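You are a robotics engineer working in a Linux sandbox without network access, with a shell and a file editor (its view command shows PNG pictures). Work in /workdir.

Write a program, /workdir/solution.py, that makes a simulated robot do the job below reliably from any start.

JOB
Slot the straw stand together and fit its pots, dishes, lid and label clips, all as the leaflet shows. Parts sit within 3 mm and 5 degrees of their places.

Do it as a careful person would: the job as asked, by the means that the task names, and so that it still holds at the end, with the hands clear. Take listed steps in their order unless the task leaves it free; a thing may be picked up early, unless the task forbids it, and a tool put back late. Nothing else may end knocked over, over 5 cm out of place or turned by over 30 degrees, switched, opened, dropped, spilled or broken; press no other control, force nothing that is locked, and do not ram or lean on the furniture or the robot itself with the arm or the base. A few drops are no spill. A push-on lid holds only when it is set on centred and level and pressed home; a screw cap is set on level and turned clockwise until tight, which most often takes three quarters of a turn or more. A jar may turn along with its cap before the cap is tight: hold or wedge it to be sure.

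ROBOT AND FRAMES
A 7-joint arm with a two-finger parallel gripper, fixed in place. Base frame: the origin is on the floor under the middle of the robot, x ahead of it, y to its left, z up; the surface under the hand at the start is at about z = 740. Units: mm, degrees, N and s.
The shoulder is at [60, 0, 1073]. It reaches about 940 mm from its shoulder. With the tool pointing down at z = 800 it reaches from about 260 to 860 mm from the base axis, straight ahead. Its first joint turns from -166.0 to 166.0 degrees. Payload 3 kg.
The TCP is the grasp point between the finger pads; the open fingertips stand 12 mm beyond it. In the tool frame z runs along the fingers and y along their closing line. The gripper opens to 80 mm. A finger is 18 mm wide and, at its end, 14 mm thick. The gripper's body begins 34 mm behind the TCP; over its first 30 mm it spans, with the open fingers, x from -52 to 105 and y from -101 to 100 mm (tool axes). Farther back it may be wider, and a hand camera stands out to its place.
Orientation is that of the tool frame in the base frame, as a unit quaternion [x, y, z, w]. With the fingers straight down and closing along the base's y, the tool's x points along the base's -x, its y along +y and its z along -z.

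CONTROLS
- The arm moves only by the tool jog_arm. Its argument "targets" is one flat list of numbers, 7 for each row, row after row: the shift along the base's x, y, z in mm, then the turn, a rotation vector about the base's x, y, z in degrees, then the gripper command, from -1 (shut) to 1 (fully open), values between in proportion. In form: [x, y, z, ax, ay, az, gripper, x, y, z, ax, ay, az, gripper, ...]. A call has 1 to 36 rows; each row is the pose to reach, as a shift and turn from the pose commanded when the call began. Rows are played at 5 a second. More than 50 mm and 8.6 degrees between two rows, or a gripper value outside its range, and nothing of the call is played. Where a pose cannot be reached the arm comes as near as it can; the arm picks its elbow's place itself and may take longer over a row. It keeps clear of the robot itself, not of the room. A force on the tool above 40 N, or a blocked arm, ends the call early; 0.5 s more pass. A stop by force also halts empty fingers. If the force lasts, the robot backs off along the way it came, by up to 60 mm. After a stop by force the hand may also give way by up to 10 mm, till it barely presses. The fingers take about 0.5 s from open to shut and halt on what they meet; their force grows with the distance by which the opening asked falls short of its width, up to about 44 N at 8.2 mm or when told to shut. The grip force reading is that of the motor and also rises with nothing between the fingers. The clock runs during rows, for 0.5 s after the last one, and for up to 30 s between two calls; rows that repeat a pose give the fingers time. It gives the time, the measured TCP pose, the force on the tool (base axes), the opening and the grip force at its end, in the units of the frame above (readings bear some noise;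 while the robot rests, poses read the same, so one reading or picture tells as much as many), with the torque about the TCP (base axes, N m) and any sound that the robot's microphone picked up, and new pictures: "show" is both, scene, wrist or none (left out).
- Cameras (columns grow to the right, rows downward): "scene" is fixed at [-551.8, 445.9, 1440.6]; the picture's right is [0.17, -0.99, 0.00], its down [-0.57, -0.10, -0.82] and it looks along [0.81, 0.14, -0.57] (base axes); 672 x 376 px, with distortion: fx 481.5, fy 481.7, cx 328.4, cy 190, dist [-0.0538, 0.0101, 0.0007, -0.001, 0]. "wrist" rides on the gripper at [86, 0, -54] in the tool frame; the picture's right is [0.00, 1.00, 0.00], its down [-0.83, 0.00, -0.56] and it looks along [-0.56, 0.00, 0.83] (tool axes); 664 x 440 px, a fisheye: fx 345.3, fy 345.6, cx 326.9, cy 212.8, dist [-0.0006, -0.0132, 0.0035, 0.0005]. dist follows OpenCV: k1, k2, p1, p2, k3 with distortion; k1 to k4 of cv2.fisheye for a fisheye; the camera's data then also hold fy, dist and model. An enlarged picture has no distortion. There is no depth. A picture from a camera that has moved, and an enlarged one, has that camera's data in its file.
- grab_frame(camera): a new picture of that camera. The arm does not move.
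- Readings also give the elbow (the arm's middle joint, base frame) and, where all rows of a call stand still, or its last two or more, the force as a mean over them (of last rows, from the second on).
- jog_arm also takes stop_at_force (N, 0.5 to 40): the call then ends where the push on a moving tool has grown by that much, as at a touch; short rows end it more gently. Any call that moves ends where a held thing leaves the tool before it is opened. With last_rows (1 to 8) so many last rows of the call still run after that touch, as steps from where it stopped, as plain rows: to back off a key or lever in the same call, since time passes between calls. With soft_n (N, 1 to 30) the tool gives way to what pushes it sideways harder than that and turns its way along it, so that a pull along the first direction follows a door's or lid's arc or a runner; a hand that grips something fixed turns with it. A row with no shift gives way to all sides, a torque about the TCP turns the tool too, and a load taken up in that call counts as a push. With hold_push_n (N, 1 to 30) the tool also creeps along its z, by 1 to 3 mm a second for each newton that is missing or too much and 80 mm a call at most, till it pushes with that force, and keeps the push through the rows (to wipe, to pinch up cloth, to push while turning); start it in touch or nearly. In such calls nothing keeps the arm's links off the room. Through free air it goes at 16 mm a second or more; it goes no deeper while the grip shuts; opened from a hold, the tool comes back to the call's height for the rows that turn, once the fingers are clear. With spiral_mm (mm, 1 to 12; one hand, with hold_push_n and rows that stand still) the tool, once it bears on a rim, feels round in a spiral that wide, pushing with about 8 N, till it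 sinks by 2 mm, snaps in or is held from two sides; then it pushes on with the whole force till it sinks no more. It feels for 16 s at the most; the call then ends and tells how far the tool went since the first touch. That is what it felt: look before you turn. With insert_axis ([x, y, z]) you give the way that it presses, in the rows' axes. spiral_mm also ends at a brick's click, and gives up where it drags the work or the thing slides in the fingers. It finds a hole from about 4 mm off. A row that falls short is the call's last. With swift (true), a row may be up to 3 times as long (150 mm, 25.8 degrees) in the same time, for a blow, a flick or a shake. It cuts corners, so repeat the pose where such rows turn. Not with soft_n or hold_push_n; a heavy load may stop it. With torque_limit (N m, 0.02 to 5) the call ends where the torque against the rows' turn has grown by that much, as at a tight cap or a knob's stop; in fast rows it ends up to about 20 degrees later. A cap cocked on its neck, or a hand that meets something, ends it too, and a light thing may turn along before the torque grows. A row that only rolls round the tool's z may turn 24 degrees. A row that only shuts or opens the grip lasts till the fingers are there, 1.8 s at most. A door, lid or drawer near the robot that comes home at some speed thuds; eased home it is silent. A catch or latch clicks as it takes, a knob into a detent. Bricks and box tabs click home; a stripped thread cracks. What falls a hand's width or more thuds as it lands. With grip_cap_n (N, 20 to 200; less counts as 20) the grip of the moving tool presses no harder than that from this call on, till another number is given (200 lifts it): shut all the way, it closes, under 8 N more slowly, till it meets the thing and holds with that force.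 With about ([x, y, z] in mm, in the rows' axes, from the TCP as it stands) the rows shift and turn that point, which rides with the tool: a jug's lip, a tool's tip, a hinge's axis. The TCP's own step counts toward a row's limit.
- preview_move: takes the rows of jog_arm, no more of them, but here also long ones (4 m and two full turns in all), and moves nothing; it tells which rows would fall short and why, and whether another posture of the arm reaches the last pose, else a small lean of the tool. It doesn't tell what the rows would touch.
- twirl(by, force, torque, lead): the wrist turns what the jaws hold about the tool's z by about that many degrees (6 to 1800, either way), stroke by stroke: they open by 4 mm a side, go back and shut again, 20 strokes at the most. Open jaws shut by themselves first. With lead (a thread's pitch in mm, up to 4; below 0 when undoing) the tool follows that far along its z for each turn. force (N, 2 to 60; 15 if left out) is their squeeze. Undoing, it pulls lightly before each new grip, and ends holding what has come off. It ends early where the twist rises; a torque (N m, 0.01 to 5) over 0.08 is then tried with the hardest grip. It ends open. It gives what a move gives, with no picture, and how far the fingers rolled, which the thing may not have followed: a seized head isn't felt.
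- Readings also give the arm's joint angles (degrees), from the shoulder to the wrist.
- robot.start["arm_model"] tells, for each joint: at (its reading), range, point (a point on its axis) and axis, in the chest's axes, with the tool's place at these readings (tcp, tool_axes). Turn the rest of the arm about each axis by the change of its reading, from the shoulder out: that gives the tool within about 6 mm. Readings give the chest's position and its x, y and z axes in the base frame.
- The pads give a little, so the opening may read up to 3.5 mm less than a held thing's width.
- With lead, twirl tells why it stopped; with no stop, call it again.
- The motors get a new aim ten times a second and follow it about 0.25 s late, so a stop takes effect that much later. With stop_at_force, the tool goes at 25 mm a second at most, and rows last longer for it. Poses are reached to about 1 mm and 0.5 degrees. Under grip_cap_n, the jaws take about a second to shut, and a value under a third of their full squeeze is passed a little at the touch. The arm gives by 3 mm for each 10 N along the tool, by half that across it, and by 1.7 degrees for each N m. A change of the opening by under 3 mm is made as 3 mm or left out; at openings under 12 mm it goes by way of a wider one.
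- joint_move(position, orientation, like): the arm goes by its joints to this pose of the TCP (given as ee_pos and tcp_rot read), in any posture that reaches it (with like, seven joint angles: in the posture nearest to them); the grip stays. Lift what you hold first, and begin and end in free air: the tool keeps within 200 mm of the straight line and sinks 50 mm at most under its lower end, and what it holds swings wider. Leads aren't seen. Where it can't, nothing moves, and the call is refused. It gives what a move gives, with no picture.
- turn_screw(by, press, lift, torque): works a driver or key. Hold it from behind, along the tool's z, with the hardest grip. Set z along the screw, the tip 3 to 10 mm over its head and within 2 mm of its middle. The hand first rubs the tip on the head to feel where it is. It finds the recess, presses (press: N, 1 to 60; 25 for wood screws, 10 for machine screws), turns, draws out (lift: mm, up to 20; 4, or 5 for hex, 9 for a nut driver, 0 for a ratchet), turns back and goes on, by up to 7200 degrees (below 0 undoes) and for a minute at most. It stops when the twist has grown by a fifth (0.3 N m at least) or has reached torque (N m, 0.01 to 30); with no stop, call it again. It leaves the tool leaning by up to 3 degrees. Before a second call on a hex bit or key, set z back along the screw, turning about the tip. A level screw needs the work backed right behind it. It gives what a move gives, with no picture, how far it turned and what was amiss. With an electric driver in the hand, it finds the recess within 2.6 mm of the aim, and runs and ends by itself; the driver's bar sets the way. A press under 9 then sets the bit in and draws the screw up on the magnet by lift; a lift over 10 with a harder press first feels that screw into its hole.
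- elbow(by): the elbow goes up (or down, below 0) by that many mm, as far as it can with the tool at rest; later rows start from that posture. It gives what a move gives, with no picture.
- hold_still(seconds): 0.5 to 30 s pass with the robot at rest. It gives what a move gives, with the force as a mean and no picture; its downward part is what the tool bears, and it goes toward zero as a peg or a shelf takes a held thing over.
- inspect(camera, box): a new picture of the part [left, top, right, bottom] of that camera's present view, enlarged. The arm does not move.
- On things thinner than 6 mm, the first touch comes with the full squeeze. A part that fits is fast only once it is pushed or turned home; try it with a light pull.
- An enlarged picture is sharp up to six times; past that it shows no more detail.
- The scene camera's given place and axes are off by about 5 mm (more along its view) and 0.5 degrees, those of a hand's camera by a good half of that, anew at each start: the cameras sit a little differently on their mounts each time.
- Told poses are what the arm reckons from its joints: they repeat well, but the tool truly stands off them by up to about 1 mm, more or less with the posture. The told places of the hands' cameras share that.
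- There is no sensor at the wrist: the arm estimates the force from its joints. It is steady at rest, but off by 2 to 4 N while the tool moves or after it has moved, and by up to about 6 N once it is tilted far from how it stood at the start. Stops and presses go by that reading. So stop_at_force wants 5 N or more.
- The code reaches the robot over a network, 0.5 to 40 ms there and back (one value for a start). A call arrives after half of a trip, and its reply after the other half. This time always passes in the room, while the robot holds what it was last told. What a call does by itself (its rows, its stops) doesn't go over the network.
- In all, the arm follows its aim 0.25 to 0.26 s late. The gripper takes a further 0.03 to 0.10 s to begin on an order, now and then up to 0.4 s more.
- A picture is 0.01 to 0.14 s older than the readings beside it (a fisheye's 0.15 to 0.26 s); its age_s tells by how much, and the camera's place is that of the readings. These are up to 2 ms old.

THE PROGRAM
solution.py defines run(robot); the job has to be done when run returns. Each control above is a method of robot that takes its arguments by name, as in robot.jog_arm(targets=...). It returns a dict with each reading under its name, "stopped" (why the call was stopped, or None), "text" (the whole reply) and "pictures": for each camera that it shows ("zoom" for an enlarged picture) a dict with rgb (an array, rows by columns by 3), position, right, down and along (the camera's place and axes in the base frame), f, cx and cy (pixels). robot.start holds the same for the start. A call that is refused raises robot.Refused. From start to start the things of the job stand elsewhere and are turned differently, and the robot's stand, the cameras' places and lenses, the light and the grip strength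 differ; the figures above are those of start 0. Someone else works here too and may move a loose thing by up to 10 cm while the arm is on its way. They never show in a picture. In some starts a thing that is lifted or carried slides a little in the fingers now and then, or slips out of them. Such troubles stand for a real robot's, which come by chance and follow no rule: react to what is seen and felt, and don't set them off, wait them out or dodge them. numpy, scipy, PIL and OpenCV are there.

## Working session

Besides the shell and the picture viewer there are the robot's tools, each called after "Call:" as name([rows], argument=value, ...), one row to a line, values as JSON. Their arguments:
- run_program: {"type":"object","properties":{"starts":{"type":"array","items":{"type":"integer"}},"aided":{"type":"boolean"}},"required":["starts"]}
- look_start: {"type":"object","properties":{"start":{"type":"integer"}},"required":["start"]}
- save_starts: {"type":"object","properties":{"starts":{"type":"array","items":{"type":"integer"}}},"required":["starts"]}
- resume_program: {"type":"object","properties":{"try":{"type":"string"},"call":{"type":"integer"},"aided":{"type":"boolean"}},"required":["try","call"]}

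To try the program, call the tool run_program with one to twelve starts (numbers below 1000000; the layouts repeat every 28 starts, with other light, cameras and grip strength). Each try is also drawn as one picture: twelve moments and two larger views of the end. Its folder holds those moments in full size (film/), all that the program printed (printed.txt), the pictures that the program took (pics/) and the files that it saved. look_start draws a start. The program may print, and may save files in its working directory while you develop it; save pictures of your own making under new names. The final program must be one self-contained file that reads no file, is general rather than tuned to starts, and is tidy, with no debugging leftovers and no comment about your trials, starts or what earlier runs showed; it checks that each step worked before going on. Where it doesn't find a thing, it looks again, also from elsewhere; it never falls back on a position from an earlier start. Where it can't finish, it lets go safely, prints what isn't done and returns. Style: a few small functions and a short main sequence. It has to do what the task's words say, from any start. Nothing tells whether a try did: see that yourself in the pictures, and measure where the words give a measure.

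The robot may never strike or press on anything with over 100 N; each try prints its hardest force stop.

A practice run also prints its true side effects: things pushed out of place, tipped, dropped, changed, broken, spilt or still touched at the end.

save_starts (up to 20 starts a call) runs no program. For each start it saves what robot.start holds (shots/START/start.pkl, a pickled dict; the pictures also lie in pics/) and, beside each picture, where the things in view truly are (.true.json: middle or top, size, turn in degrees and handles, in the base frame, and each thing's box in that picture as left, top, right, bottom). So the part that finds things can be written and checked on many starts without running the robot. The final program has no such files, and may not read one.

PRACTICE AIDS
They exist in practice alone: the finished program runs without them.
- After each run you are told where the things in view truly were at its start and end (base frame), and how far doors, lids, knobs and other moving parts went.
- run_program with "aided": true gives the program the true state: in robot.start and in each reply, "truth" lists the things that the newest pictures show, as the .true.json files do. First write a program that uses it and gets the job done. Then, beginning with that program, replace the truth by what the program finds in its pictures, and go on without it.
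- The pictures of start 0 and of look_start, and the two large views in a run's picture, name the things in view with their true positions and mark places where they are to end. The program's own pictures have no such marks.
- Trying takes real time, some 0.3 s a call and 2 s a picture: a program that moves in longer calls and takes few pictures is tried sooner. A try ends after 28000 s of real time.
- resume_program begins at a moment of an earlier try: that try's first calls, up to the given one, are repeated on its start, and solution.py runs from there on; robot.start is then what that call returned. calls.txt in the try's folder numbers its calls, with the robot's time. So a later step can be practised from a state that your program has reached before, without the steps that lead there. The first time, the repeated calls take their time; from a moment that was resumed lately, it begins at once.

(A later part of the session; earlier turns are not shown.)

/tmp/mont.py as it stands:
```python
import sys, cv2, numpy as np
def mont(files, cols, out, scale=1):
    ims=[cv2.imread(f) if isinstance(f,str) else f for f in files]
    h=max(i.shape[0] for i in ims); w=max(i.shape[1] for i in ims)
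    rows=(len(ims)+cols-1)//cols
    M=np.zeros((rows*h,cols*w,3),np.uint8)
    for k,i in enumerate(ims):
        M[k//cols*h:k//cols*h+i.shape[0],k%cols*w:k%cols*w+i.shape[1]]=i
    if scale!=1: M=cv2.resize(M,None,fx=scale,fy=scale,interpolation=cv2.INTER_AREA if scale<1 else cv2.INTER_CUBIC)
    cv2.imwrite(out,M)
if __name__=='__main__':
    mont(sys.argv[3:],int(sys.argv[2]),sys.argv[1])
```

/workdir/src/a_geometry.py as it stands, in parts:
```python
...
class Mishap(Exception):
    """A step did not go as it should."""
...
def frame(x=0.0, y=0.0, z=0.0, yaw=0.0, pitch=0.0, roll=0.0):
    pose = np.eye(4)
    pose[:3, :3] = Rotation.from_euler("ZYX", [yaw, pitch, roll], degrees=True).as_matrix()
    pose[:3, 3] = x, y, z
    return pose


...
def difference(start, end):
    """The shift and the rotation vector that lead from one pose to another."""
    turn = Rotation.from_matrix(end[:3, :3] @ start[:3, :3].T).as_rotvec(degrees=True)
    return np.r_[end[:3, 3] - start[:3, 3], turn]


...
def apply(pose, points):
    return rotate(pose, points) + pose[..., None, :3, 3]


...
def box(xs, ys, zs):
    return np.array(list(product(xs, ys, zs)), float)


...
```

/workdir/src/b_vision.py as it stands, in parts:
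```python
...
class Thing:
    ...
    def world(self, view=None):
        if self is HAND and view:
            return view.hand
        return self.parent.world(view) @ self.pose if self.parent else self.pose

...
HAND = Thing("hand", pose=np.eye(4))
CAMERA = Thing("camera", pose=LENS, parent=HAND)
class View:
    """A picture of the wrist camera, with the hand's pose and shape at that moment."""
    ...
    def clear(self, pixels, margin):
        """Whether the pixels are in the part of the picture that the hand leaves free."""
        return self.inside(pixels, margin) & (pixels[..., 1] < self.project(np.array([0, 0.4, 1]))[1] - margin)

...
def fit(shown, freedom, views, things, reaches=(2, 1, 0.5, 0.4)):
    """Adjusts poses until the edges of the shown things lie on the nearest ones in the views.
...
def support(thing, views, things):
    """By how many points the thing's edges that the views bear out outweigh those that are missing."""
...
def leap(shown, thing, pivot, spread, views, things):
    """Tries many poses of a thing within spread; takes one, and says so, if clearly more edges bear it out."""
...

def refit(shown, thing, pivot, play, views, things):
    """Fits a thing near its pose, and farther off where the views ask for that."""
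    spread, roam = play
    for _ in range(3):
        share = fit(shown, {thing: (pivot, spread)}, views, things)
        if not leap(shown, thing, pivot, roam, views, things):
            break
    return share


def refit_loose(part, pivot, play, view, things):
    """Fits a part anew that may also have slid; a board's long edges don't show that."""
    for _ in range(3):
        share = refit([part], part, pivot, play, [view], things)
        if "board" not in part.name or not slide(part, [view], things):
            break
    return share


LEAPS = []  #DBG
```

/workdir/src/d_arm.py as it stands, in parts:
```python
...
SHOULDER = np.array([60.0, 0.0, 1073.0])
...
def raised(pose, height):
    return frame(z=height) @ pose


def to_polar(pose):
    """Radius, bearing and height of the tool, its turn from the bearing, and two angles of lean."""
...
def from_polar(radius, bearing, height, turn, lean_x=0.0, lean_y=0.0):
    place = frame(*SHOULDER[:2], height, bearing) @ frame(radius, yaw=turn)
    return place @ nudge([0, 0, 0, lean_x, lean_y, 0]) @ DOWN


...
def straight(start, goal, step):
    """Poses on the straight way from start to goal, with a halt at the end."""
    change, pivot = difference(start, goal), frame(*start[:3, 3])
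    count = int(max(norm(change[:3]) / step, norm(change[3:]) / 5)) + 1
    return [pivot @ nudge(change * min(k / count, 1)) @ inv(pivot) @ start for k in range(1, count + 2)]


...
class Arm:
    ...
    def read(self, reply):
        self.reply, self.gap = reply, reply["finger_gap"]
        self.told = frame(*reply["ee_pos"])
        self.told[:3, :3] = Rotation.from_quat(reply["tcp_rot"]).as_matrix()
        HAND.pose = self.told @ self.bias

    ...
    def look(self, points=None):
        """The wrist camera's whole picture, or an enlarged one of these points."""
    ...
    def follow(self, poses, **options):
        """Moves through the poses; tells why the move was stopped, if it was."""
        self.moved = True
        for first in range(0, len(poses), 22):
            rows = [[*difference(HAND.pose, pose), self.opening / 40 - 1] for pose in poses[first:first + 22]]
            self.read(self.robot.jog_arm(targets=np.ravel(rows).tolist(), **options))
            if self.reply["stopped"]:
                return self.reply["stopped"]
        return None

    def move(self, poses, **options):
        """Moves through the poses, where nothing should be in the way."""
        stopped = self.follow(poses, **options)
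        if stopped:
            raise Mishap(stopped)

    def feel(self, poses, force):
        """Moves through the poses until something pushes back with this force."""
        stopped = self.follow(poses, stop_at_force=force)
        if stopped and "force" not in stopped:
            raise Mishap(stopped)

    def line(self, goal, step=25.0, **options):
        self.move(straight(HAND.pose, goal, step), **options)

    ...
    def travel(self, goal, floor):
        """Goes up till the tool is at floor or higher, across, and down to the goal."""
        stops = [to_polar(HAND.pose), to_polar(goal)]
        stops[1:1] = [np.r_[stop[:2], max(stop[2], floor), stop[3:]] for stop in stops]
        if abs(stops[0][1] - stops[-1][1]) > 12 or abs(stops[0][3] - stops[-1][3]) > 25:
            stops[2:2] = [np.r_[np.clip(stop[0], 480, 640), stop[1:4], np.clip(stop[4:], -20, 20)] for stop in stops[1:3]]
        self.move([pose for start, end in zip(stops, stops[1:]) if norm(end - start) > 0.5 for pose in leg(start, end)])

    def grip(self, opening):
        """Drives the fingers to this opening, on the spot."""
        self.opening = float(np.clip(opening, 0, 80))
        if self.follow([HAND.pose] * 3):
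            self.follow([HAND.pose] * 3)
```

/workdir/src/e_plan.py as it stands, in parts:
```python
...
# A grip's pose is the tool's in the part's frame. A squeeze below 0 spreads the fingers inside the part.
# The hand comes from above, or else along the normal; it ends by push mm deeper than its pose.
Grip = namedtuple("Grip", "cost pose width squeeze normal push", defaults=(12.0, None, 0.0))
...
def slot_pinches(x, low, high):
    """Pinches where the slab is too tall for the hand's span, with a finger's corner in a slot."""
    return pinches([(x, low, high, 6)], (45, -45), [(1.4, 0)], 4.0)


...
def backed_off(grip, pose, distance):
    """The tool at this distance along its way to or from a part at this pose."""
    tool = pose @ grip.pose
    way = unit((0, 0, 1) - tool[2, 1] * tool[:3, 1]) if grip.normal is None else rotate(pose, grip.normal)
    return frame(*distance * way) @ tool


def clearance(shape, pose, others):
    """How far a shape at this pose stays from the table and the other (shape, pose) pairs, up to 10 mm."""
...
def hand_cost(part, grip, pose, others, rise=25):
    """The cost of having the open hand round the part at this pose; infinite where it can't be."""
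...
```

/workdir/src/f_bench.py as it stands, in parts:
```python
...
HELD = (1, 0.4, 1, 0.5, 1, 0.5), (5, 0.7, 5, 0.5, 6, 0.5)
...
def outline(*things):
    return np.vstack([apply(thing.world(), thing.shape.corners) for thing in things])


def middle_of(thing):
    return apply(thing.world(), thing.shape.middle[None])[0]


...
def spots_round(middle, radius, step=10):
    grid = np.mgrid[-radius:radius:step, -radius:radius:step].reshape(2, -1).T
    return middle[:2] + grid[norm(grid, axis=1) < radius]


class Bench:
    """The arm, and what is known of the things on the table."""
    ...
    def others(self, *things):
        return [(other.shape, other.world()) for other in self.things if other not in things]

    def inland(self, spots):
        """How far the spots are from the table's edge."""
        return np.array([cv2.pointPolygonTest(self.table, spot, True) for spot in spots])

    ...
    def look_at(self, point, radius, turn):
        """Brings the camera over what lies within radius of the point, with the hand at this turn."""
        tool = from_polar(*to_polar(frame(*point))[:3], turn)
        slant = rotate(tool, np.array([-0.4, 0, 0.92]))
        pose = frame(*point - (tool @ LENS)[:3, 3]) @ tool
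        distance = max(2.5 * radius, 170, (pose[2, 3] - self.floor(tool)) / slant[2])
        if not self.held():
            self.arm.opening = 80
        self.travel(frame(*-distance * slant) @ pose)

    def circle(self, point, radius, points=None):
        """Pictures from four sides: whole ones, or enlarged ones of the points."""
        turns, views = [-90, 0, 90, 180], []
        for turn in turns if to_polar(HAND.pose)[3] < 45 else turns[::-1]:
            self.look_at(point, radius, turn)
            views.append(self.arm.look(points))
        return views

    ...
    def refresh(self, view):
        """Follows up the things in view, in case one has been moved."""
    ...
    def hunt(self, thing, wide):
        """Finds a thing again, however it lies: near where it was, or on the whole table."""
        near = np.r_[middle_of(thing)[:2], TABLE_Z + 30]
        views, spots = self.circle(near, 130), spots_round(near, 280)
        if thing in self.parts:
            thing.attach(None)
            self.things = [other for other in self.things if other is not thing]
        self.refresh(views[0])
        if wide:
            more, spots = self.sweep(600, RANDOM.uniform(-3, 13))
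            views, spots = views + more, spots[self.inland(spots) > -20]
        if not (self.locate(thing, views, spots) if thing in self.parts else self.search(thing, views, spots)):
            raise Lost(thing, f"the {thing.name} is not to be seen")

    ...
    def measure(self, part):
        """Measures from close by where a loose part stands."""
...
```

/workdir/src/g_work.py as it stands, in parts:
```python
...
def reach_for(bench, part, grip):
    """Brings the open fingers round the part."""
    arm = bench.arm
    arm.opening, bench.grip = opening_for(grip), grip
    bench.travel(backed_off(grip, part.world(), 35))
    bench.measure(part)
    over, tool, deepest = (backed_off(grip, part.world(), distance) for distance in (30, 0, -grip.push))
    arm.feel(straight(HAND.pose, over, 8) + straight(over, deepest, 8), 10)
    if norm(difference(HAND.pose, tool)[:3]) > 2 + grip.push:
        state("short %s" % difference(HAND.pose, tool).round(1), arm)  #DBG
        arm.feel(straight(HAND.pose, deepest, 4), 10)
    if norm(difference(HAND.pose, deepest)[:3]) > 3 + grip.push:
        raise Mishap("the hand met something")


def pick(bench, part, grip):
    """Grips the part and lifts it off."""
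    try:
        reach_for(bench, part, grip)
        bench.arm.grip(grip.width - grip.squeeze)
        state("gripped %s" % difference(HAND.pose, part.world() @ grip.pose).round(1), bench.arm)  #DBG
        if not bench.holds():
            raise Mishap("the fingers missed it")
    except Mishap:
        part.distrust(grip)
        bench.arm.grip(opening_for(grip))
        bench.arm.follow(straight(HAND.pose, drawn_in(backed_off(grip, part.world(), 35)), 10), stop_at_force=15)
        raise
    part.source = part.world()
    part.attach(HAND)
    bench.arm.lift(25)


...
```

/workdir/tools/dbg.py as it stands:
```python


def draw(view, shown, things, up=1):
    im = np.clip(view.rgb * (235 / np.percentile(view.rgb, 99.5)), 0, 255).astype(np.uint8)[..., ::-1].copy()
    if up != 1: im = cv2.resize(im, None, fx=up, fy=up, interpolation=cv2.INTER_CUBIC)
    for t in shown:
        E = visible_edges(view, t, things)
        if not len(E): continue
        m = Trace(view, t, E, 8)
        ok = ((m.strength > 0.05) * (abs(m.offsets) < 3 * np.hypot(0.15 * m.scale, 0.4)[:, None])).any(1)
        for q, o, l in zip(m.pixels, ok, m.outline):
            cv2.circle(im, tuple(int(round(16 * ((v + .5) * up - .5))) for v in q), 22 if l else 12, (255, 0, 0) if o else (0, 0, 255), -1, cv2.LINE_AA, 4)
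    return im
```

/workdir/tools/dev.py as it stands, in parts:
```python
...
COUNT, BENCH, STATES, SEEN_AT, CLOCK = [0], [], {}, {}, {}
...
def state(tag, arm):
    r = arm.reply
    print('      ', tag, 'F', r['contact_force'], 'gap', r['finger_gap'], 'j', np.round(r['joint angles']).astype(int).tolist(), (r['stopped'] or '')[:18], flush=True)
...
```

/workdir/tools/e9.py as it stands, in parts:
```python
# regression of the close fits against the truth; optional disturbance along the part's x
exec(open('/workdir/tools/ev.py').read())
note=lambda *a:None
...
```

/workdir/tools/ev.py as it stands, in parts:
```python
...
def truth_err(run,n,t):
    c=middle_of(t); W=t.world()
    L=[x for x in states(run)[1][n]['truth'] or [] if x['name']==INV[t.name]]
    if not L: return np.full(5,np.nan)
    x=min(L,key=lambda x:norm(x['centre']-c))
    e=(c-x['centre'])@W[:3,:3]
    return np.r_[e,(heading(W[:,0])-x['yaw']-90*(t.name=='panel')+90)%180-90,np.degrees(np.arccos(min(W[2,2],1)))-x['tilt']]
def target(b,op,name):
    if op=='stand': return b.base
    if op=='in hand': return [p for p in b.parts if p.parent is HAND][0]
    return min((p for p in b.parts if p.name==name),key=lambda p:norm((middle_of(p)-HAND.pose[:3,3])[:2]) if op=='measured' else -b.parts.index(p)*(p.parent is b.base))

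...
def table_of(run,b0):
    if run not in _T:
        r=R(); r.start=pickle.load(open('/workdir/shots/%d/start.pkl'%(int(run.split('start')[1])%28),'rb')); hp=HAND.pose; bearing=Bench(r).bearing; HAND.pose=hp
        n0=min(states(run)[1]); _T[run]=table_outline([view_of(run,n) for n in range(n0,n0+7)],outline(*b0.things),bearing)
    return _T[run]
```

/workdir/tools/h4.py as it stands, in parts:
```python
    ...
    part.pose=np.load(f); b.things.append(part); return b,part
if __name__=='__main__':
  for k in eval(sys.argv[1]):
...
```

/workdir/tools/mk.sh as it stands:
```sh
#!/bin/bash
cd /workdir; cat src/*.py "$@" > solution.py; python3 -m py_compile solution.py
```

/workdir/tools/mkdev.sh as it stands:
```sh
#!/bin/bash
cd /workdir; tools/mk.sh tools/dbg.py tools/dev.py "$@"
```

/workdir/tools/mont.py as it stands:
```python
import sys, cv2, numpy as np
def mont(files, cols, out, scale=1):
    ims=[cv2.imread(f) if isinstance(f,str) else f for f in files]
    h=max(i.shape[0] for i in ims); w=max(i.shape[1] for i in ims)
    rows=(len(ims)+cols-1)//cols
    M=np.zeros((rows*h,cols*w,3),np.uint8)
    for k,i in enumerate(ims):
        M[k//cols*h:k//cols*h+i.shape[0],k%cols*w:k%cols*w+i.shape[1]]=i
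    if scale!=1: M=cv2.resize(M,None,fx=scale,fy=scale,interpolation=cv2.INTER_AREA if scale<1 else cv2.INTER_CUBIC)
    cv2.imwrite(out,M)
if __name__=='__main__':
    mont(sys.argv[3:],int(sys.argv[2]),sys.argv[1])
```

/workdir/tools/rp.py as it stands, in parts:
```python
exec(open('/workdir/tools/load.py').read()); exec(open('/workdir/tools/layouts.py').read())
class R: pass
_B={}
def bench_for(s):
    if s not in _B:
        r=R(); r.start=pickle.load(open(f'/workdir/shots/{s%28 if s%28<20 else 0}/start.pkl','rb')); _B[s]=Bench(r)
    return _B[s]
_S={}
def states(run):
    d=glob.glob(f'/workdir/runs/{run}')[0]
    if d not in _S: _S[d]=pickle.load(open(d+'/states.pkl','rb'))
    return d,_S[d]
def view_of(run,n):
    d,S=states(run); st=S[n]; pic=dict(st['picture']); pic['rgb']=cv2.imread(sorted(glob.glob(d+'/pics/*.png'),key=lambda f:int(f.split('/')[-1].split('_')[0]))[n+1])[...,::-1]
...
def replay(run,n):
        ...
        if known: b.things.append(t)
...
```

View /tmp/m.png

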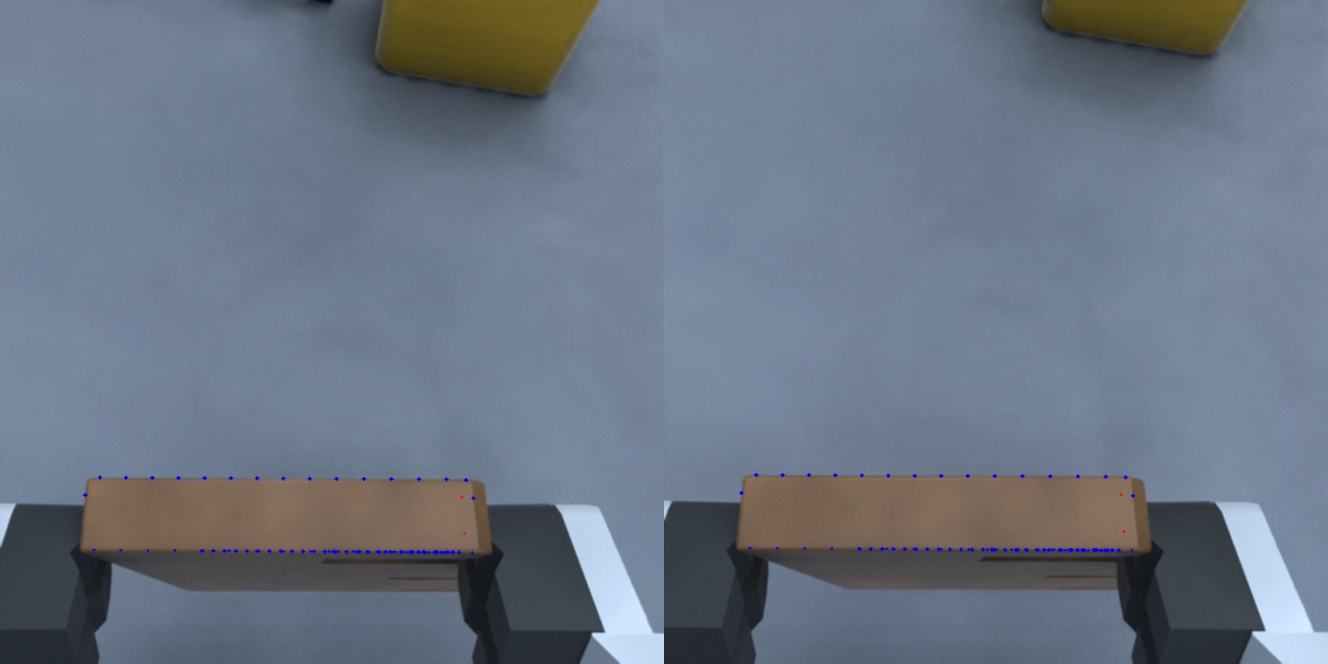

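```bash
cd /workdir; cat tools/load.py; cat tools/e9.py; cat > /tmp/t1.py <<'E'
exec(open('/workdir/tools/ev.py').read())
for n in (53,80,97,114):
    b,v=replay('022_start69',n); p=target(b,'in hand','panel'); p0=p.pose
    print(n,'start',truth_err('022_start69',n,p).round(1),support(p,[v],b.things))
    s=fit([p],{p:(inv(p.pose),HELD[0])},[v],b.things); print('  fit',s,truth_err('022_start69',n,p).round(1),support(p,[v],b.things))
    LEAPS.clear(); l=leap([p],p,inv(p0),HELD[1],[v],b.things); print('  leap',l,LEAPS)
    s=fit([p],{p:(inv(p.pose),HELD[0])},[v],b.things); print('  fit',s,truth_err('022_start69',n,p).round(1),support(p,[v],b.things))
E
OMP_NUM_THREADS=1 python3 /tmp/t1.py
```

```text
import glob, sys, pickle, time
sys.path.insert(0, '/workdir/tools')
from mont import mont
for _f in sorted(glob.glob('/workdir/src/*.py')) + ['/workdir/tools/dbg.py']:
    exec(compile(open(_f).read(), _f, 'exec'))
np.set_printoptions(precision=2, suppress=True, linewidth=200)
def log(*w): print('    ', *w)
def note(tag, share, change, view, shown, bench): print('  ', tag, shown[0].name, round(share, 2), np.round(change, 2))
# regression of the close fits against the truth; optional disturbance along the part's x
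exec(open('/workdir/tools/ev.py').read())
note=lambda *a:None
shift=float(sys.argv[2]); bad=0; total=0; t0=time.time(); rng=np.random.default_rng(0)
for d in sorted(glob.glob('/workdir/runs/'+sys.argv[1])):
    run=d.split('/')[-1]
    for n,op,name,share in ops(run):
        if op not in ('measured','in hand') or (len(sys.argv)>3 and sys.argv[3] not in name): continue
        b,v=replay(run,n)
        try: t=target(b,op,name)
        except Exception: continue
        t.pose=t.pose@frame(shift*rng.choice([-1,1])*rng.uniform(0.3,1)); LEAPS.clear()
        s=refit_loose(t,inv(t.pose),HELD,v,b.things) if op=='in hand' else refit_loose(t,level(t),STANDING,v,b.things)
        e=truth_err(run,n,t); total+=1
        if norm(e[:3])>2.6 and not np.isnan(e[0]) or s<share-0.1: bad+=1; print(run,n,op,name,share,round(s,2),e.round(1),[float(l[0]) if len(l)==3 else '%.0f@%.0f'%l for l in LEAPS])
print('bad',bad,'of',total,round(time.time()-t0),'s')
53 start [ 1.  -0.2  0.  30.1  0.1] 74.0
  fit 0.8421052631578947 [  1.   -0.2   0.1 -32.9   0.1] 74.0
  leap True [(np.float64(10.3), 38, array([-0.4,  0.8,  0.8, -0.2,  4.1, -0.3]))]
  fit 1.0 [ 1.   4.8  1.3 86.  -0.3] 46.0
80 start [ 0.1  0.4  0.7 57.4  0.1] -3.0
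  fit 1.0 [  0.2  -0.2   0.6 -25.4   0.1] 76.0
  leap True [(np.float64(11.4), 38, array([-1.5, -0.2,  1.6, -0.3,  3.9, -0.4]))]
  fit 1.0 [ 1.6  4.6  0.9 83.8 -0.4] 49.0
97 start [ 0.6  0.1 -0.3 51.2  0.2] 72.5
  fit 0.8727272727272727 [ 0.7  0.1 -0.3 31.8  0.2] 74.0
  leap True [(np.float64(11.1), 39, array([-1. ,  0.5,  1.2,  0. ,  4.5,  0.2]))]
  fit 1.0 [  1.7   5.4   0.  -85.3   0.4] 45.0
114 start [  1.4   0.3   0.8 -70.9   0.9] 29.5
  fit 0.9074074074074074 [  1.6  -0.1   0.6 -72.8   0.9] 82.0
  leap True [(np.float64(9.7), 40, array([-1.1, -0.2,  1.2,  0.1,  4.2,  0.1]))]
  fit 1.0 [  2.6   4.9   0.3 -89.7   1. ] 42.0
```

```bash
cd /workdir; cp -r src /tmp/src_v22; (OMP_NUM_THREADS=1 python3 tools/e9.py '019_*' 0 > /tmp/old0.txt 2>&1 &) ; OMP_NUM_THREADS=1 python3 tools/e9.py '019_*' 12 > /tmp/old12.txt 2>&1; sleep 5
python3 - <<'E'
p='/workdir/src/b_vision.py'; s=open(p).read()
old=s[s.index('def refit(shown'):s.index('def refit_loose')]
new='''def refit(shown, thing, pivot, play, views, things):
    """Fits a thing near its pose, and farther off where the views bear that out better."""
    (spread, roam), best = play, (-np.inf, 0.0, thing.pose)
    for _ in range(3):
        share = fit(shown, {thing: (pivot, spread)}, views, things)
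        merit = sum(support(member, views, things) for member in shown)
        if merit <= best[0]:
            break
        best = merit, share, thing.pose
        if not leap(shown, thing, pivot, roam, views, things):
            break
    _, share, thing.pose = best
    return share


'''
open(p,'w').write(s.replace(old,new))
E
(OMP_NUM_THREADS=1 python3 tools/e9.py '019_*' 0 > /tmp/new0.txt 2>&1 &) ; OMP_NUM_THREADS=1 python3 tools/e9.py '019_*' 12 > /tmp/new12.txt 2>&1; sleep 8; tail -n 12 /tmp/old0.txt /tmp/new0.txt /tmp/old12.txt /tmp/new12.txt | cut -c1-150
```

```text
==> /tmp/old0.txt <==
bad 0 of 83 7 s

==> /tmp/new0.txt <==
bad 0 of 83 8 s

==> /tmp/old12.txt <==
019_start56 41 in hand low board 1.0 0.98 [-0.9  0.8 -2.3  0.3  1.3] [22.8, -0.7, '0@-20', 2.9, '0@0']
019_start56 52 in hand yellow pot 0.98 0.51 [-11.    0.4   0.2  -0.    0.8] [0.8]
019_start56 57 in hand dish 1.0 0.87 [-2.7  5.3 -6.5 -0.1  5. ] [11.9, 6.8, 0.6]
019_start56 62 in hand dish 0.98 0.86 [-5.3  6.3 -8.3 -0.2  6.5] [10.6, 2.2]
019_start56 66 in hand lid 0.87 0.81 [-16.1  -1.7   1.    0.2   2.9] [5.4, 4.0, 2.5]
019_start56 67 in hand lid 0.94 0.76 [ -7.4  14.4 -16.    1.9   4.2] [8.1, 9.4, 2.1]
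019_start57 47 in hand green pot 0.99 0.4 [-9.8 16.8 13.2  0.5  2.8] [16.1, 21.5, 2.2]
019_start57 57 in hand dish 1.0 0.7 [11.4 -0.3 -0.  -0.2  0.3] [1.0]
019_start57 62 in hand dish 1.0 0.74 [10.6 -0.3 -0.   0.6  0. ] [0.1]
019_start57 66 in hand lid 1.0 0.61 [-8.8  1.3 -0.3  0.2  1.9] [2.7, 1.0]
019_start57 70 in hand lid 0.98 0.88 [-0.1 -1.9  0.5  0.2 12. ] [7.8, 5.2, 4.3]
bad 12 of 83 10 s

==> /tmp/new12.txt <==
019_start56 57 in hand dish 1.0 0.78 [-6.4 -0.3 -0.3  0.2  0. ] [11.9]
019_start56 62 in hand dish 0.98 0.74 [-6.4 -0.5 -0.5  0.2  0.3] [9.0]
019_start56 66 in hand lid 0.87 0.76 [-15.6  -2.6   2.6  -0.1   2.3] [5.0, 3.0, 0.9]
019_start56 67 in hand lid 0.94 0.71 [-10.2   0.4 -22.   -0.1   0.8] [7.4, 7.8, 1.1]
019_start57 37 in hand medium board 1.0 1.0 [ 1.2 -0.9 -2.7  0.2  2.2] [9.2, 3.7, '0@0']
019_start57 47 in hand green pot 0.99 0.43 [-12.1  -0.5  -0.7  -0.1   0.3] [16.4]
019_start57 57 in hand dish 1.0 0.7 [11.4 -0.3 -0.  -0.2  0.3] [1.0]
019_start57 61 in hand dish 0.97 0.72 [-7.5  0.6  0.5  0.6  0. ] [5.3]
019_start57 62 in hand dish 1.0 0.74 [10.6 -0.3 -0.   0.6  0. ] [0.5]
019_start57 66 in hand lid 1.0 0.57 [-9.1  0.8  0.4 -0.   1.1] [2.7]
019_start57 70 in hand lid 0.98 0.76 [ -6.3   8.3 -16.4   0.2  11.4] [8.9, 6.7, 2.3]
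bad 13 of 83 11 s
```

```bash
cd /workdir; sed -n '/ 101 located/,$p' runs/022_start72/printed.txt | cut -c1-170 | grep -v "pose\|refresh" | head; tail -12 runs/022_start72/calls.txt | cut -c1-200; ls runs/022_start72/pics | tail -4
```

```text
  101 located tall board 0.93 [492.2  289.62 744.12  90.04] t=773
     == tall board stopover 0.0 21.2 74 [  2. -17.  83.] 0 [523.  36. 762.  -3.  -0.  45.] [515.  27. 844. 153.   0. -45.]
  103 measured tall board 0.97 [-0.47  0.22 -0.59  0.01 -0.01 -0.01] t=783
       gripped [-0.5  0.3 -1.3  0.3  1.1  0.6] F [-0.6, 0.0, 0.6] gap 62.5 j [164, -98, -97, 84, -71, 118, 42] 
tall board: the fingers missed it
Stopped: the tall board could not be placed. Not fitted: tall board, medium board, low board, green pot, yellow pot, dish, dish, lid, green clip, yellow clip
real 1277 s {'jog_arm': 671, 'hold_still': 106, 'grab_frame': 63, 'inspect': 73}
                                                                                                                                                                          
380 778.1 s jog_arm
381 779.1 s hold_still
382 779.1 s grab_frame
383 782.4 s jog_arm
384 783.4 s hold_still
385 783.4 s inspect
386 786.2 s jog_arm
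387 787.5 s jog_arm
388 788.8 s jog_arm
389 790.8 s jog_arm
390 795.9 s jog_arm
391 796.6 s jog_arm
424_wrist.json
424_wrist.png
427_zoom.json
427_zoom.png
```

```bash
cd /workdir; python3 - <<'E'
import re,glob
for f in sorted(glob.glob('runs/01[5-9]_*/printed.txt')+glob.glob('runs/02*_*/printed.txt')):
    J=[eval(m) for m in re.findall(r' j (\[.*?\])',open(f).read())]
    if J: print(f.split('/')[1], 'j3:', ' '.join(str(j[2]) for j in J[::max(1,len(J)//14)]), '| last', J[-1])
E
tools/lg.sh '022_start93' | tail -5; sed -n '/ 47 located/,$p' runs/022_start93/printed.txt | cut -c1-200 | head; tail -8 runs/022_start93/calls.txt
```

```text
016_start28 j3: 63 60 61 60 61 | last [3, 50, 61, 99, -46, 58, -41]
016_start30 j3: 15 15 14 -4 3 3 7 -12 -23 -3 -10 -21 -30 -25 -13 -32 -17 -27 | last [77, 5, -27, 144, 15, 32, -94]
016_start32 j3: 12 12 12 -24 -8 -8 0 -22 -36 -1 0 -2 10 9 8 | last [31, 32, 8, 100, -5, 47, -47]
016_start33 j3: 7 5 7 -1 -33 -13 -14 -12 -11 -14 -20 -12 -4 -40 -16 -34 -60 | last [100, 44, -60, 109, 46, 55, 65]
016_start34 j3: -16 5 -18 -29 -11 -13 0 4 -37 -32 -16 -21 -20 -12 -33 -37 | last [68, 38, -37, 102, 16, 45, 67]
016_start36 j3: 14 1 14 2 14 3 -1 -11 -4 -11 -4 -7 -7 -8 | last [20, 49, -8, 84, 7, 47, -148]
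016_start39 j3: -27 -31 -36 -31 -31 -31 -56 -50 -62 -46 -65 -45 -63 -29 -57 | last [73, 52, -57, 94, 49, 62, -4]
016_start40 j3: 1 -12 -6 -17 -14 | last [57, 21, -14, 135, 12, 25, -194]
016_start41 j3: 2 -1 -4 -23 -21 -22 -18 -48 -16 -27 -21 -35 0 -5 -16 | last [39, 26, -16, 112, 10, 44, -192]
016_start63 j3: 1 -8 14 -9 -28 -10 -11 -7 3 -16 12 -1 2 -11 11 -5 | last [35, 38, -5, 91, 3, 51, 70]
017_start28 j3: 61 53 62 50 63 55 57 45 54 60 48 34 | last [31, 52, 34, 93, -37, 47, 56]
017_start32 j3: 10 0 12 3 12 2 -22 -6 -6 -6 -5 -4 -6 | last [22, 50, -6, 86, 7, 44, -105]
017_start33 j3: 4 -18 7 -13 8 -7 -4 0 -8 -4 -18 0 | last [48, 36, 0, 112, 0, 32, -86]
017_start40 j3: -2 -15 -7 -18 -13 -21 -43 -30 -24 -30 -23 -22 | last [48, 31, -22, 125, 30, 26, -55]
018_start56 j3: 56 45 57 42 57 47 46 35 41 31 33 20 34 29 32 | last [39, 8, 32, 154, -12, 20, -180]
018_start57 j3: 28 1 30 2 31 9 19 5 -8 -16 -4 -36 -36 | last [45, 58, -36, 82, 39, 52, -147]
018_start58 j3: 24 6 21 -7 -15 -33 -60 -47 -38 | last [93, 53, -38, 92, 42, 45, -192]
018_start59 j3: 6 -10 6 -8 5 -8 -29 -18 -11 -19 -12 -20 -36 -30 -49 | last [96, 23, -49, 139, 36, 30, 48]
018_start60 j3: 18 8 19 -21 -20 -25 -121 | last [164, -17, -121, 143, -27, 32, 118]
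018_start61 j3: 21 1 24 3 24 9 14 21 10 1 19 10 -1 -21 -20 | last [39, 37, -20, 116, 24, 31, -159]
018_start62 j3: -6 -11 11 11 -9 -24 -25 1 -6 | last [85, 33, -6, 108, 5, 39, -33]
018_start64 j3: 14 1 15 3 16 5 3 -7 -2 7 18 1 -13 -14 | last [25, 53, -14, 83, 16, 46, -153]
018_start65 j3: -21 -24 2 -2 -23 -26 -34 -38 -37 -17 -42 -24 -48 -44 | last [-2, 65, -44, 78, 49, 57, 13]
018_start66 j3: 22 | last [36, 47, 22, 92, -26, 41, -149]
018_start67 j3: -14 -18 -19 -24 -25 -24 -23 -14 -23 -33 -130 -12 -5 -25 | last [20, 52, -25, 90, 28, 45, -146]
018_start68 j3: -3 -49 -37 -54 -54 -22 | last [73, 22, -22, 137, 26, 18, -199]
019_start56 j3: 55 57 58 48 36 33 35 73 28 27 23 165 33 57 36 67 | last [-5, 52, 67, 107, -55, 62, -119]
019_start57 j3: 28 31 32 19 6 18 21 20 15 32 -9 8 12 39 28 20 30 | last [16, 25, 30, 117, -17, 43, -80]
020_start58 j3: 24 24 48 36 15 31 16 30 11 26 14 8 10 -10 -23 -60 -18 -32 -46 -53 -52 -28 | last [70, 34, -28, 121, 32, 32, -113]
020_start59 j3: 6 -26 10 -5 -5 -19 -62 -28 -20 -11 -41 -43 -50 -39 -27 -42 -28 -40 | last [71, 50, -40, 101, 43, 46, -42]
020_start60 j3: 18 9 20 12 21 10 11 8 -14 4 3 6 -1 28 14 14 6 14 | last [30, 34, 14, 117, -14, 31, -34]
020_start61 j3: 21 1 25 42 20 40 23 31 55 55 37 42 41 35 35 | last [14, 44, 35, 109, -38, 41, -62]
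020_start62 j3: -6 -10 13 2 20 34 34 28 28 17 22 38 44 44 37 50 55 52 36 37 50 50 49 29 15 20 | last [17, 30, 20, 127, -22, 26, 95]
020_start64 j3: 13 -16 18 -8 21 -7 11 21 15 18 14 17 14 40 22 -63 -23 -47 -33 -36 | last [66, 48, -36, 100, 40, 44, -54]
021_start63 j3: 3 -8 11 -11 -29 -11 -31 -28 -28 -26 -16 -16 -20 2 -8 -6 -19 5 20 | last [9, 48, 20, 76, 9, 69, -119]
021_start65 j3: -22 1 13 24 15 -5 -14 8 5 4 -1 -2 40 -21 -20 | last [-2, 50, -20, 72, 17, 61, 67]
021_start66 j3: 22 23 26 -6 19 13 16 24 11 5 32 38 15 31 12 7 5 15 21 | last [14, 25, 21, 115, -12, 43, -92]
021_start67 j3: -14 -20 -24 -23 -25 -24 -34 17 -7 -3 10 0 -34 -48 -11 -26 -20 -60 -24 -28 | last [52, 38, -28, 95, 22, 53, -171]
021_start68 j3: -1 -13 -6 -16 -9 -18 -40 -27 -21 -27 -21 -16 -16 -22 -23 20 44 45 | last [71, 50, 45, 110, -58, 102, -5]
021_start69 j3: 20 -11 25 25 24 15 14 6 6 -1 -1 -15 -15 -31 -30 | last [79, 52, -30, 95, 36, 42, 10]
022_start69 j3: 20 19 42 18 26 9 18 30 22 9 28 33 44 30 18 22 35 24 12 16 27 19 | last [84, 50, 19, 81, -52, 98, -32]
022_start70 j3: 4 14 17 19 17 -4 -9 -18 -18 -18 -23 -22 -32 -31 -27 -26 -37 -35 -29 -28 | last [53, 44, -28, 110, 35, 35, -116]
022_start71 j3: 12 | last [63, 48, 12, 88, -17, 42, -135]
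022_start72 j3: 16 20 -28 -15 -6 -16 14 -5 -6 -8 -5 -6 -12 -12 -2 -1 -3 -3 -12 -12 -17 -16 -26 -25 -97 | last [164, -98, -97, 84, -71, 118, 42]
022_start73 j3: 4 -17 -14 -26 -22 -17 0 -43 -27 -26 -37 -20 -30 -49 -22 -30 -20 -29 -20 -30 -56 -56 -24 -34 -20 0 -25 | last [9, 44, -25, 92, 22, 49, -58]
022_start74 j3: 20 1 22 42 27 27 -32 9 -25 -28 -24 6 -22 8 -12 -27 -31 -30 -17 -19 8 -6 0 -5 | last [41, 22, -5, 125, 4, 33, 63]
022_start75 j3: 14 | last [60, 50, 14, 85, -18, 43, -142]
022_start93 j3: 0 -12 -15 -15 12 7 -14 -17 -27 | last [-12, 63, -27, 59, 24, 59, 34]
 search dish [0.7] [561. -28. 740.] 97
 refreshed dish [-29.69 -1.33 -26.11]
 47 located tall board 0.24 [ 835.65 -168.42 813.44 1.45] t=371
tall board: the tall board is not to be seen
Stopped: row 1 steps farther than a row can; nothing moved. Not fitted: tall board, medium board, low board, green pot, yellow pot, dish, dish, lid, g
   47 located tall board 0.24 [ 835.65 -168.42  813.44    1.45] t=371
tall board: the tall board is not to be seen
     refresh board rest 0.92 [0.02 0.15 0.02]
     refresh dish 0.98 [0.23 0.24 0.2 ]
     refresh dish 0.96 [0.18 0.28 0.05]
     pose 0.59 -74 [ 690. -756.  847.] -0.33
     pose 0.57 -174 [ 670. -752.  852.] -0.33
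     pose 0.5 -220 [ 694. -750.  854.] -0.47
     pose 0.58 -113 [ 696. -763.  839.] -0.44
     pose 0.27 -2126 [ 652. -307.  945.] 1.0
226 449.6 s hold_still
227 449.6 s inspect
228 455.0 s jog_arm
229 457.3 s jog_arm
230 458.3 s hold_still
231 458.3 s inspect
232 459.4 s jog_arm
233 460.4 s jog_arm
```

```bash
cd /workdir; python3 - <<'E'
p='/workdir/src/d_arm.py'; s=open(p).read()
s=s.replace('''            self.read(self.robot.jog_arm(targets=np.ravel(rows).tolist(), **options))
            if self.reply["stopped"]:''','''            try:
                self.read(self.robot.jog_arm(targets=np.ravel(rows).tolist(), **options))
            except self.robot.Refused:
                return "the arm fell short"
            if self.reply["stopped"]:''')
s=s.replace('''    def grip(self, opening):''','''    def unwind(self):
        """Brings the elbow back over the arm, high above the table, if it has wandered to a side."""
        if abs(self.reply["joint angles"][2]) > 70:
            _, bearing, _, turn = to_polar(HAND.pose)[:4]
            self.travel(from_polar(520, bearing, 1080, turn), 1080)
            state("winding", self)  #DBG
            with suppress(self.robot.Refused):
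                self.read(self.robot.joint_move(position=self.reply["ee_pos"], orientation=self.reply["tcp_rot"],
                                                like=[bearing, 0, 0, 120, 0, 60, -turn]))
            state("unwound", self)  #DBG

    def grip(self, opening):''')
open(p,'w').write(s)
p='/workdir/src/f_bench.py'; s=open(p).read()
s=s.replace('''            self.arm.opening = 80
        self.travel(frame(*-distance''','''            self.arm.opening = 80
            self.arm.unwind()
        self.travel(frame(*-distance''')
s=s.replace('''views, spots = views + more, spots[self.inland(spots) > -20]''','''views, spots = views + more, spots[(self.inland(spots) > -20) & (norm(spots - SHOULDER[:2], axis=1) < 900)]''')
open(p,'w').write(s)
E
cat > tools/res.py <<'E'
# prints code that restores the bench as it was at a picture of a run
exec(open('/workdir/tools/ev.py').read())
run,n=sys.argv[1],int(sys.argv[2]); d,S=states(run); st=S[n]
first=min(k for k in S if all(t[2] for t in S[k]['things']))
b,_=replay(run,first); table=table_of(run,b)
L=lambda a:np.round(a,6).tolist()
print(f'''
# resume at call {st['call']}
def restore(robot):
    start = robot.grab_frame(camera='wrist'); start['pictures']['scene'] = robot.grab_frame(camera='scene')['pictures']['scene']
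    robot.start = {{**robot.start, **start}}
    b = Bench(robot); every = [b.base, b.leaflet] + b.rests + b.parts
    for t, (pose, par, known) in zip(every, {[(L(p),a,k) for p,a,k in st['things']]}):
        t.pose = np.array(pose); t.parent = HAND if par == 'hand' else None if par is None else every[par]
        if known: b.things.append(t)
    CAMERA.pose, View.cast, b.table = np.array({L(st['camera'])}), np.array({L(st['cast'])}), np.array({L(table)}, np.float32)
    b.arm.opening = {round(st['gap'])}; COUNT[0] = 200
    return b
''')
E
python3 tools/res.py 022_start72 102 > /tmp/res.py; head -3 /tmp/res.py; grep -n "j \[" runs/022_start72/printed.txt | tail -3 | cut -c1-150; grep -n "j \[" runs/019_start57/printed.txt | head -3 | cut -c1-150;  grep -n "==" runs/019_start57/printed.txt | head -1
```

```text
# resume at call 382
def restore(robot):
254:       touched [-0.5 -0.7  0.6  0.  -0.2 -0.3] [-20. -40.] F [2.4, 0.2, 0.9] gap 0.0 j [67, 34, -26, 129, 38, 24, 34] stopped in row 14:
255:       dragged [ 1.   1.5  0.3  0.2 -0.2  0. ] F [3.9, 1.5, 7.6] gap 0.0 j [65, 31, -25, 136, 40, 19, 29] 
285:       gripped [-0.5  0.3 -1.3  0.3  1.1  0.6] F [-0.6, 0.0, 0.6] gap 62.5 j [164, -98, -97, 84, -71, 118, 42] 
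24:       gripped [0.1 0.3 0.1 0.  0.2 0.1] F [0.4, -0.3, 1.4] gap 8.1 j [49, 63, 28, 65, -31, 54, -167] 
29:       lowered [-1.28 -1.33 -0.35 -0.07 -0.24 -0.04] F [0.2, 0.3, 1.1] gap 8.1 j [40, 38, 2, 103, -2, 44, -3] stopped in row 19:
38:       gripped [ 0.1 -0.2  0.2 -0.2 -0.1  0.1] F [-0.2, -0.6, 1.8] gap 7.8 j [47, 69, 31, 51, -31, 66, -173] 
21:     == panel fit 0.3 8 [18.  0. 66.] 0 [782.  66. 814. 180.   0.   5.] [637.  42. 814.   5.   0.   5.]
```

```bash
cd /workdir; cat > tools/x7.py <<'E'


def _run(robot):
    b = restore(robot); arm = b.arm; part = b.parts[3]
    state('start', arm)
    b.look_at(middle_of(part), part.shape.radius, 0)
    b.refresh(arm.look())
    wedges = [g for g in part.rescues if g.normal is not None and abs(g.pose[2, 1]) > 0.99]
    for g in wedges:
        print(g.pose[:3, 3].round(1), hand_cost(part, g, part.world(), b.others(part)), to_polar(part.world() @ g.pose).round())
    grip = min(wedges, key=lambda g: hand_cost(part, g, part.world(), b.others(part)))
    arm.opening, b.grip = 80, grip
    b.travel(backed_off(grip, part.world(), 35))
    b.measure(part)
    def off(): return (inv(part.world()) @ HAND.pose)[:3, 3] - grip.pose[:3, 3]
    for dx in (-14, 0, -1.5, 1.5):
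        at = lambda d: backed_off(grip, part.world() @ frame(dx), d)
        arm.line(at(8), 8)
        for d in (3, 2, 1, 0, -1, -2, -3, -4, -5):
            arm.move([at(d)] * 2)
            print('dx', dx, 'asked', d, 'off', off().round(1), 'F', arm.reply['contact_force'])
            if arm.reply['contact_force'][2] > 12: break
        if dx == 0:
            view = arm.look(apply(HAND.pose, box((-20, 20), (-55, 55), (0, 12))))
        arm.line(at(8), 8)
    arm.line(backed_off(grip, part.world(), 35)); b.measure(part)
    arm.line(backed_off(grip, part.world(), 5)); arm.move(straight(HAND.pose, backed_off(grip, part.world(), -4), 3))
    print('down', off().round(1), arm.reply['contact_force'])
    arm.opening = 62; arm.move([backed_off(grip, part.world(), -4)] * 4)
    print('shut', off().round(1), arm.reply['contact_force'], arm.gap)
    view = arm.look(apply(HAND.pose, box((-20, 20), (-55, 55), (0, 12))))
    print(arm.follow(straight(HAND.pose, raised(HAND.pose, 30), 5)), arm.gap)
    view = arm.look()
E
tools/mkdev.sh /tmp/res.py tools/x7.py
```

```text
(no output)
```

Call:
resume_program(try="022_start72", call=382, aided=true)

```text
start 72: the program ran to its end; ended at 832 s after 54 calls; force stops 0; side effects: stand tall is still touched; picture: runs/023_start72/film.png
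truly, at the start (base frame, mm): stand base middle [479.0, 458.0, 749.0], turned 35.0 degrees; cross panel middle [278.0, 613.0, 798.0], turned -28.0 degrees; low slotted board middle [682.0, 215.0, 766.0], turned -16.0 degrees; cross panel middle [324.0, 588.0, 798.0], turned -28.0 degrees; medium slotted board middle [696.0, 265.0, 781.0], turned -16.0 degrees; cross panel middle [370.0, 564.0, 798.0], turned -28.0 degrees; tall slotted board middle [711.0, 315.0, 808.0], turned -16.0 degrees; green straw pot middle [246.0, 448.0, 790.0], turned -85.0 degrees; sugar dish middle [415.0, 223.0, 763.0], turned -95.0 degrees; green label clip middle [241.0, 701.0, 757.0], turned 152.0 degrees; yellow straw pot middle [147.0, 524.0, 790.0], turned -72.0 degrees; sugar dish middle [581.0, 40.0, 763.0], turned 134.0 degrees; yellow label clip middle [53.0, 613.0, 757.0], turned -156.0 degrees; dish lid middle [329.0, 361.0, 754.0], turned -14.0 degrees
truly, at the end (base frame, mm): stand base middle [465.0, 490.0, 749.0], turned 33.0 degrees; low slotted board middle [682.0, 215.0, 766.0], turned -17.0 degrees; cross panel middle [395.0, 445.0, 798.0], turned 33.0 degrees; medium slotted board middle [704.0, 263.0, 781.0], turned -17.0 degrees; cross panel middle [535.0, 536.0, 798.0], turned 33.0 degrees; tall slotted board middle [491.0, 292.0, 766.0], turned 33.0 degrees; green straw pot middle [246.0, 448.0, 790.0], turned -85.0 degrees; sugar dish middle [391.0, 205.0, 763.0], turned -74.0 degrees; green label clip middle [241.0, 701.0, 757.0], turned 152.0 degrees; sugar dish middle [581.0, 40.0, 763.0], turned 134.0 degrees; dish lid middle [329.0, 361.0, 754.0], turned -14.0 degrees; board rest middle [697.0, 265.0, 751.0], turned -17.0 degrees; panel rest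 middle [317.0, 603.0, 751.0], turned 61.0 degrees
```

```bash
cd /workdir; grep -v "^ *$" runs/023_start72/printed.txt | cut -c1-170 | head -70; ls runs/023_start72/pics | tail -6
```

```text
       start F [0.9, 0.0, 1.3] gap 79.5 j [122, -20, -87, 136, -27, 48, 22] 
       winding F [2.1, 0.1, -0.4] gap 79.5 j [115, -22, -74, 122, -23, 66, 20] 
       unwound F [1.0, 0.5, 1.8] gap 79.5 j [36, -5, -2, 123, 0, 62, 3] 
     refresh base 0.96 [-0.65 -0.22 -0.29]
     refresh panel rest 0.76 [-0.22 -0.3   0.12]
     refresh board rest 0.91 [ 1.05 -0.63 -0.17]
     refresh tall board 0.99 [ 0.1  -0.17 -0.06]
     refresh dish 1.0 [-0.17  0.36 -0.07]
     refresh lid 0.76 [-0.18 -1.11 -0.33]
[-2.1 17.4 82.8] inf [ 519.   36.  727.   -3.   -0. -135.]
[ 2.1 17.4 82.8] inf [523.  36. 727.  -3.  -0. 135.]
[ 2.1 17.4 82.8] inf [ 523.   36.  727.  177.    0. -135.]
[-2.1 17.4 82.8] inf [519.  36. 727. 177.   0. 135.]
[ -2.1 -17.4  82.8] inf [519.  36. 762. 177.   0.  45.]
[  2.1 -17.4  82.8] inf [523.  36. 762. 177.   0. -45.]
[  2.1 -17.4  82.8] 1.224695167279532 [523.  36. 762.  -3.  -0.  45.]
[ -2.1 -17.4  82.8] inf [519.  36. 762.  -3.  -0. -45.]
  202 measured tall board 1.00 [-0.17  0.05 -0.37  0.01 -0.01  0.03] t=791
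dx -14 asked 3 off [-14.6  -2.7  -0.3] F [-0.6, 0.8, 0.4]
dx -14 asked 2 off [-13.7  -2.1   0.4] F [1.1, -0.2, -1.6]
dx -14 asked 1 off [-13.5  -2.    0.4] F [1.0, -1.5, 0.9]
dx -14 asked 0 off [-13.5  -2.   -0.1] F [-0.3, -0.1, 6.1]
dx -14 asked -1 off [-12.6  -1.5  -0.4] F [-1.4, -1.7, 11.5]
dx -14 asked -2 off [-11.5  -1.6  -0. ] F [2.8, 2.0, 27.0]
dx 0 asked 3 off [ 0.1 -2.7  0.1] F [-0.8, -0.9, 0.4]
dx 0 asked 2 off [ 1.  -2.8 -0.1] F [-0.9, 0.1, 2.0]
dx 0 asked 1 off [-0.1 -2.1 -0.7] F [-1.2, -0.7, 2.4]
dx 0 asked 0 off [ 0.9 -1.5  0.2] F [-0.8, -1.9, 8.9]
dx 0 asked -1 off [ 1.3 -1.1  0.3] F [-0.7, 0.3, 11.8]
dx 0 asked -2 off [ 1.1  0.  -0.6] F [-2.4, -0.5, 17.7]
dx -1.5 asked 3 off [-1.4 -2.2 -0.6] F [-1.8, 2.1, 3.7]
dx -1.5 asked 2 off [-1.9 -2.  -0.7] F [-1.7, 0.8, 3.7]
dx -1.5 asked 1 off [-1.6 -2.1 -0.5] F [-1.5, -3.8, 7.6]
dx -1.5 asked 0 off [-1.6 -1.7 -0.5] F [-1.0, -4.1, 11.8]
dx -1.5 asked -1 off [-1.7 -1.4 -0.3] F [-2.1, -7.1, 17.6]
dx 1.5 asked 3 off [ 2.4 -3.2  0.4] F [1.0, 1.1, 2.3]
dx 1.5 asked 2 off [ 1.1 -2.5  0.2] F [0.2, 0.8, 0.4]
dx 1.5 asked 1 off [ 2.  -1.4  0. ] F [-1.4, -1.1, 3.1]
dx 1.5 asked 0 off [ 2.3 -1.2 -0.1] F [-0.8, -0.9, 5.0]
dx 1.5 asked -1 off [ 2.4 -0.5 -0.2] F [-2.9, 0.1, 9.6]
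dx 1.5 asked -2 off [3.3 0.  0.2] F [-2.7, -1.2, 14.8]
  204 measured tall board 1.00 [ 2.52  2.88  0.02  0.01 -0.   -0.14] t=824
down [ 1.8  0.7 -0.6] [-0.5, -1.6, 7.4]
shut [ 1.9  0.6 -0.2] [1.5, 0.7, 13.1] 73.8
None 73.8
   TRUTH tall board  off [ -3. -22.   2.] at [491.0, 292.0, 766.0] yaw 33.0 tilt 87 believed 90 pic 206
real 80 s {'grab_frame': 4, 'jog_arm': 61, 'joint_move': 2, 'hold_still': 7, 'inspect': 5}
472_zoom.json
472_zoom.png
477_zoom.json
477_zoom.png
480_wrist.json
480_wrist.png
```

```bash
cd /workdir; python3 - <<'E'
p='/workdir/src/g_work.py'; s=open(p).read()
old=s[s.index("    over, tool, deepest = ("):s.index("def pick(")]
new='''    over, tool, deepest = (backed_off(grip, part.world(), distance) for distance in (30, 0, -grip.push))
    arm.feel(straight(HAND.pose, over, 8) + straight(over, tool, 8), 10)
    if norm(difference(HAND.pose, tool)[:3]) > 2:
        state("short %s" % difference(HAND.pose, tool).round(1), arm)  #DBG
        arm.feel(straight(HAND.pose, tool, 4), 10)
    if norm(difference(HAND.pose, tool)[:3]) > 3:
        raise Mishap("the hand met something")
    if grip.push:
        arm.line(deepest, 3)


'''
open(p,'w').write(s.replace(old,new))
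p='/workdir/src/e_plan.py'; s=open(p).read()
s=s.replace("it ends by push mm deeper than its pose.","it presses on by push mm before it shuts.").replace("[(1.4, 0)], 4.0)","[(1.4, 0)], 4.5)")
open(p,'w').write(s)
E
cat > /tmp/t2.py <<'E'
exec(open('/workdir/tools/ev.py').read())
def scene(run,n,k=3):
    d,S=states(run); first=min(j for j in S if all(t[2] for t in S[j]['things'])); b,_=replay(run,first); table=table_of(run,b)
    b,v=replay(run,n); b.table=table; return b,b.parts[k]
def plan_view(b,extra=(),dots=()):
    im=np.full((700,700,3),255,np.uint8); P=lambda p:np.rint(np.c_[350-(p[:,1]-c[1])*.8,350-(p[:,0]-c[0])*.8]).astype(np.int32)
    c=middle_of(b.parts[3]); cv2.polylines(im,[P(b.table[:,0])],True,(0,0,0))
    for t in b.things: cv2.polylines(im,[cv2.convexHull(P(outline(t)))],True,(0,0,255) if t is b.parts[3] else (120,120,120))
    for pts,col in extra: cv2.polylines(im,[cv2.convexHull(P(pts))],True,col)
    for p,col in dots: cv2.circle(im,tuple(P(p[None])[0].tolist()),2,col,-1)
    cv2.circle(im,tuple(P(SHOULDER[None])[0].tolist()),20,(0,0,0)); return im
if __name__=='__main__' and len(sys.argv)==1:
  ims=[]
  for run,n in (('022_start72',62),('022_start70',95)):
    d,S=states(run); n=min(j for j in S if j>=n and S[j]['things'][7][2]) if run.endswith('72') else 88
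    b,p=scene(run,n)
    if run.endswith('70'):
        p.pose=frame(578,272,740,-2)@p.stances[2][0]
    wedges=[g for g in p.rescues if g.normal is not None and (p.world()@g.pose)[2,2]<-0.5]; dots=[]
    t0=time.time()
    for s in spots_round(np.zeros(2),300,20):
        pose=frame(*s)@p.world(); ok=any(hand_cost(p,g,pose,b.others(p))<np.inf for g in wedges); free=clearance(p.shape,raised(pose,4),b.others(p))>0
        dots.append((middle_of(p)+np.r_[s,0],(0,160,0) if ok and free else (255,200,0) if ok else (200,200,255) if not free else (0,0,255)))
    print(time.time()-t0,len(wedges)); ims.append(plan_view(b,dots=dots))
  mont(ims,2,'/tmp/m.png')
E
OMP_NUM_THREADS=1 python3 /tmp/t2.py
```

```text
1.6322338581085205 12
1.735870122909546 12
```

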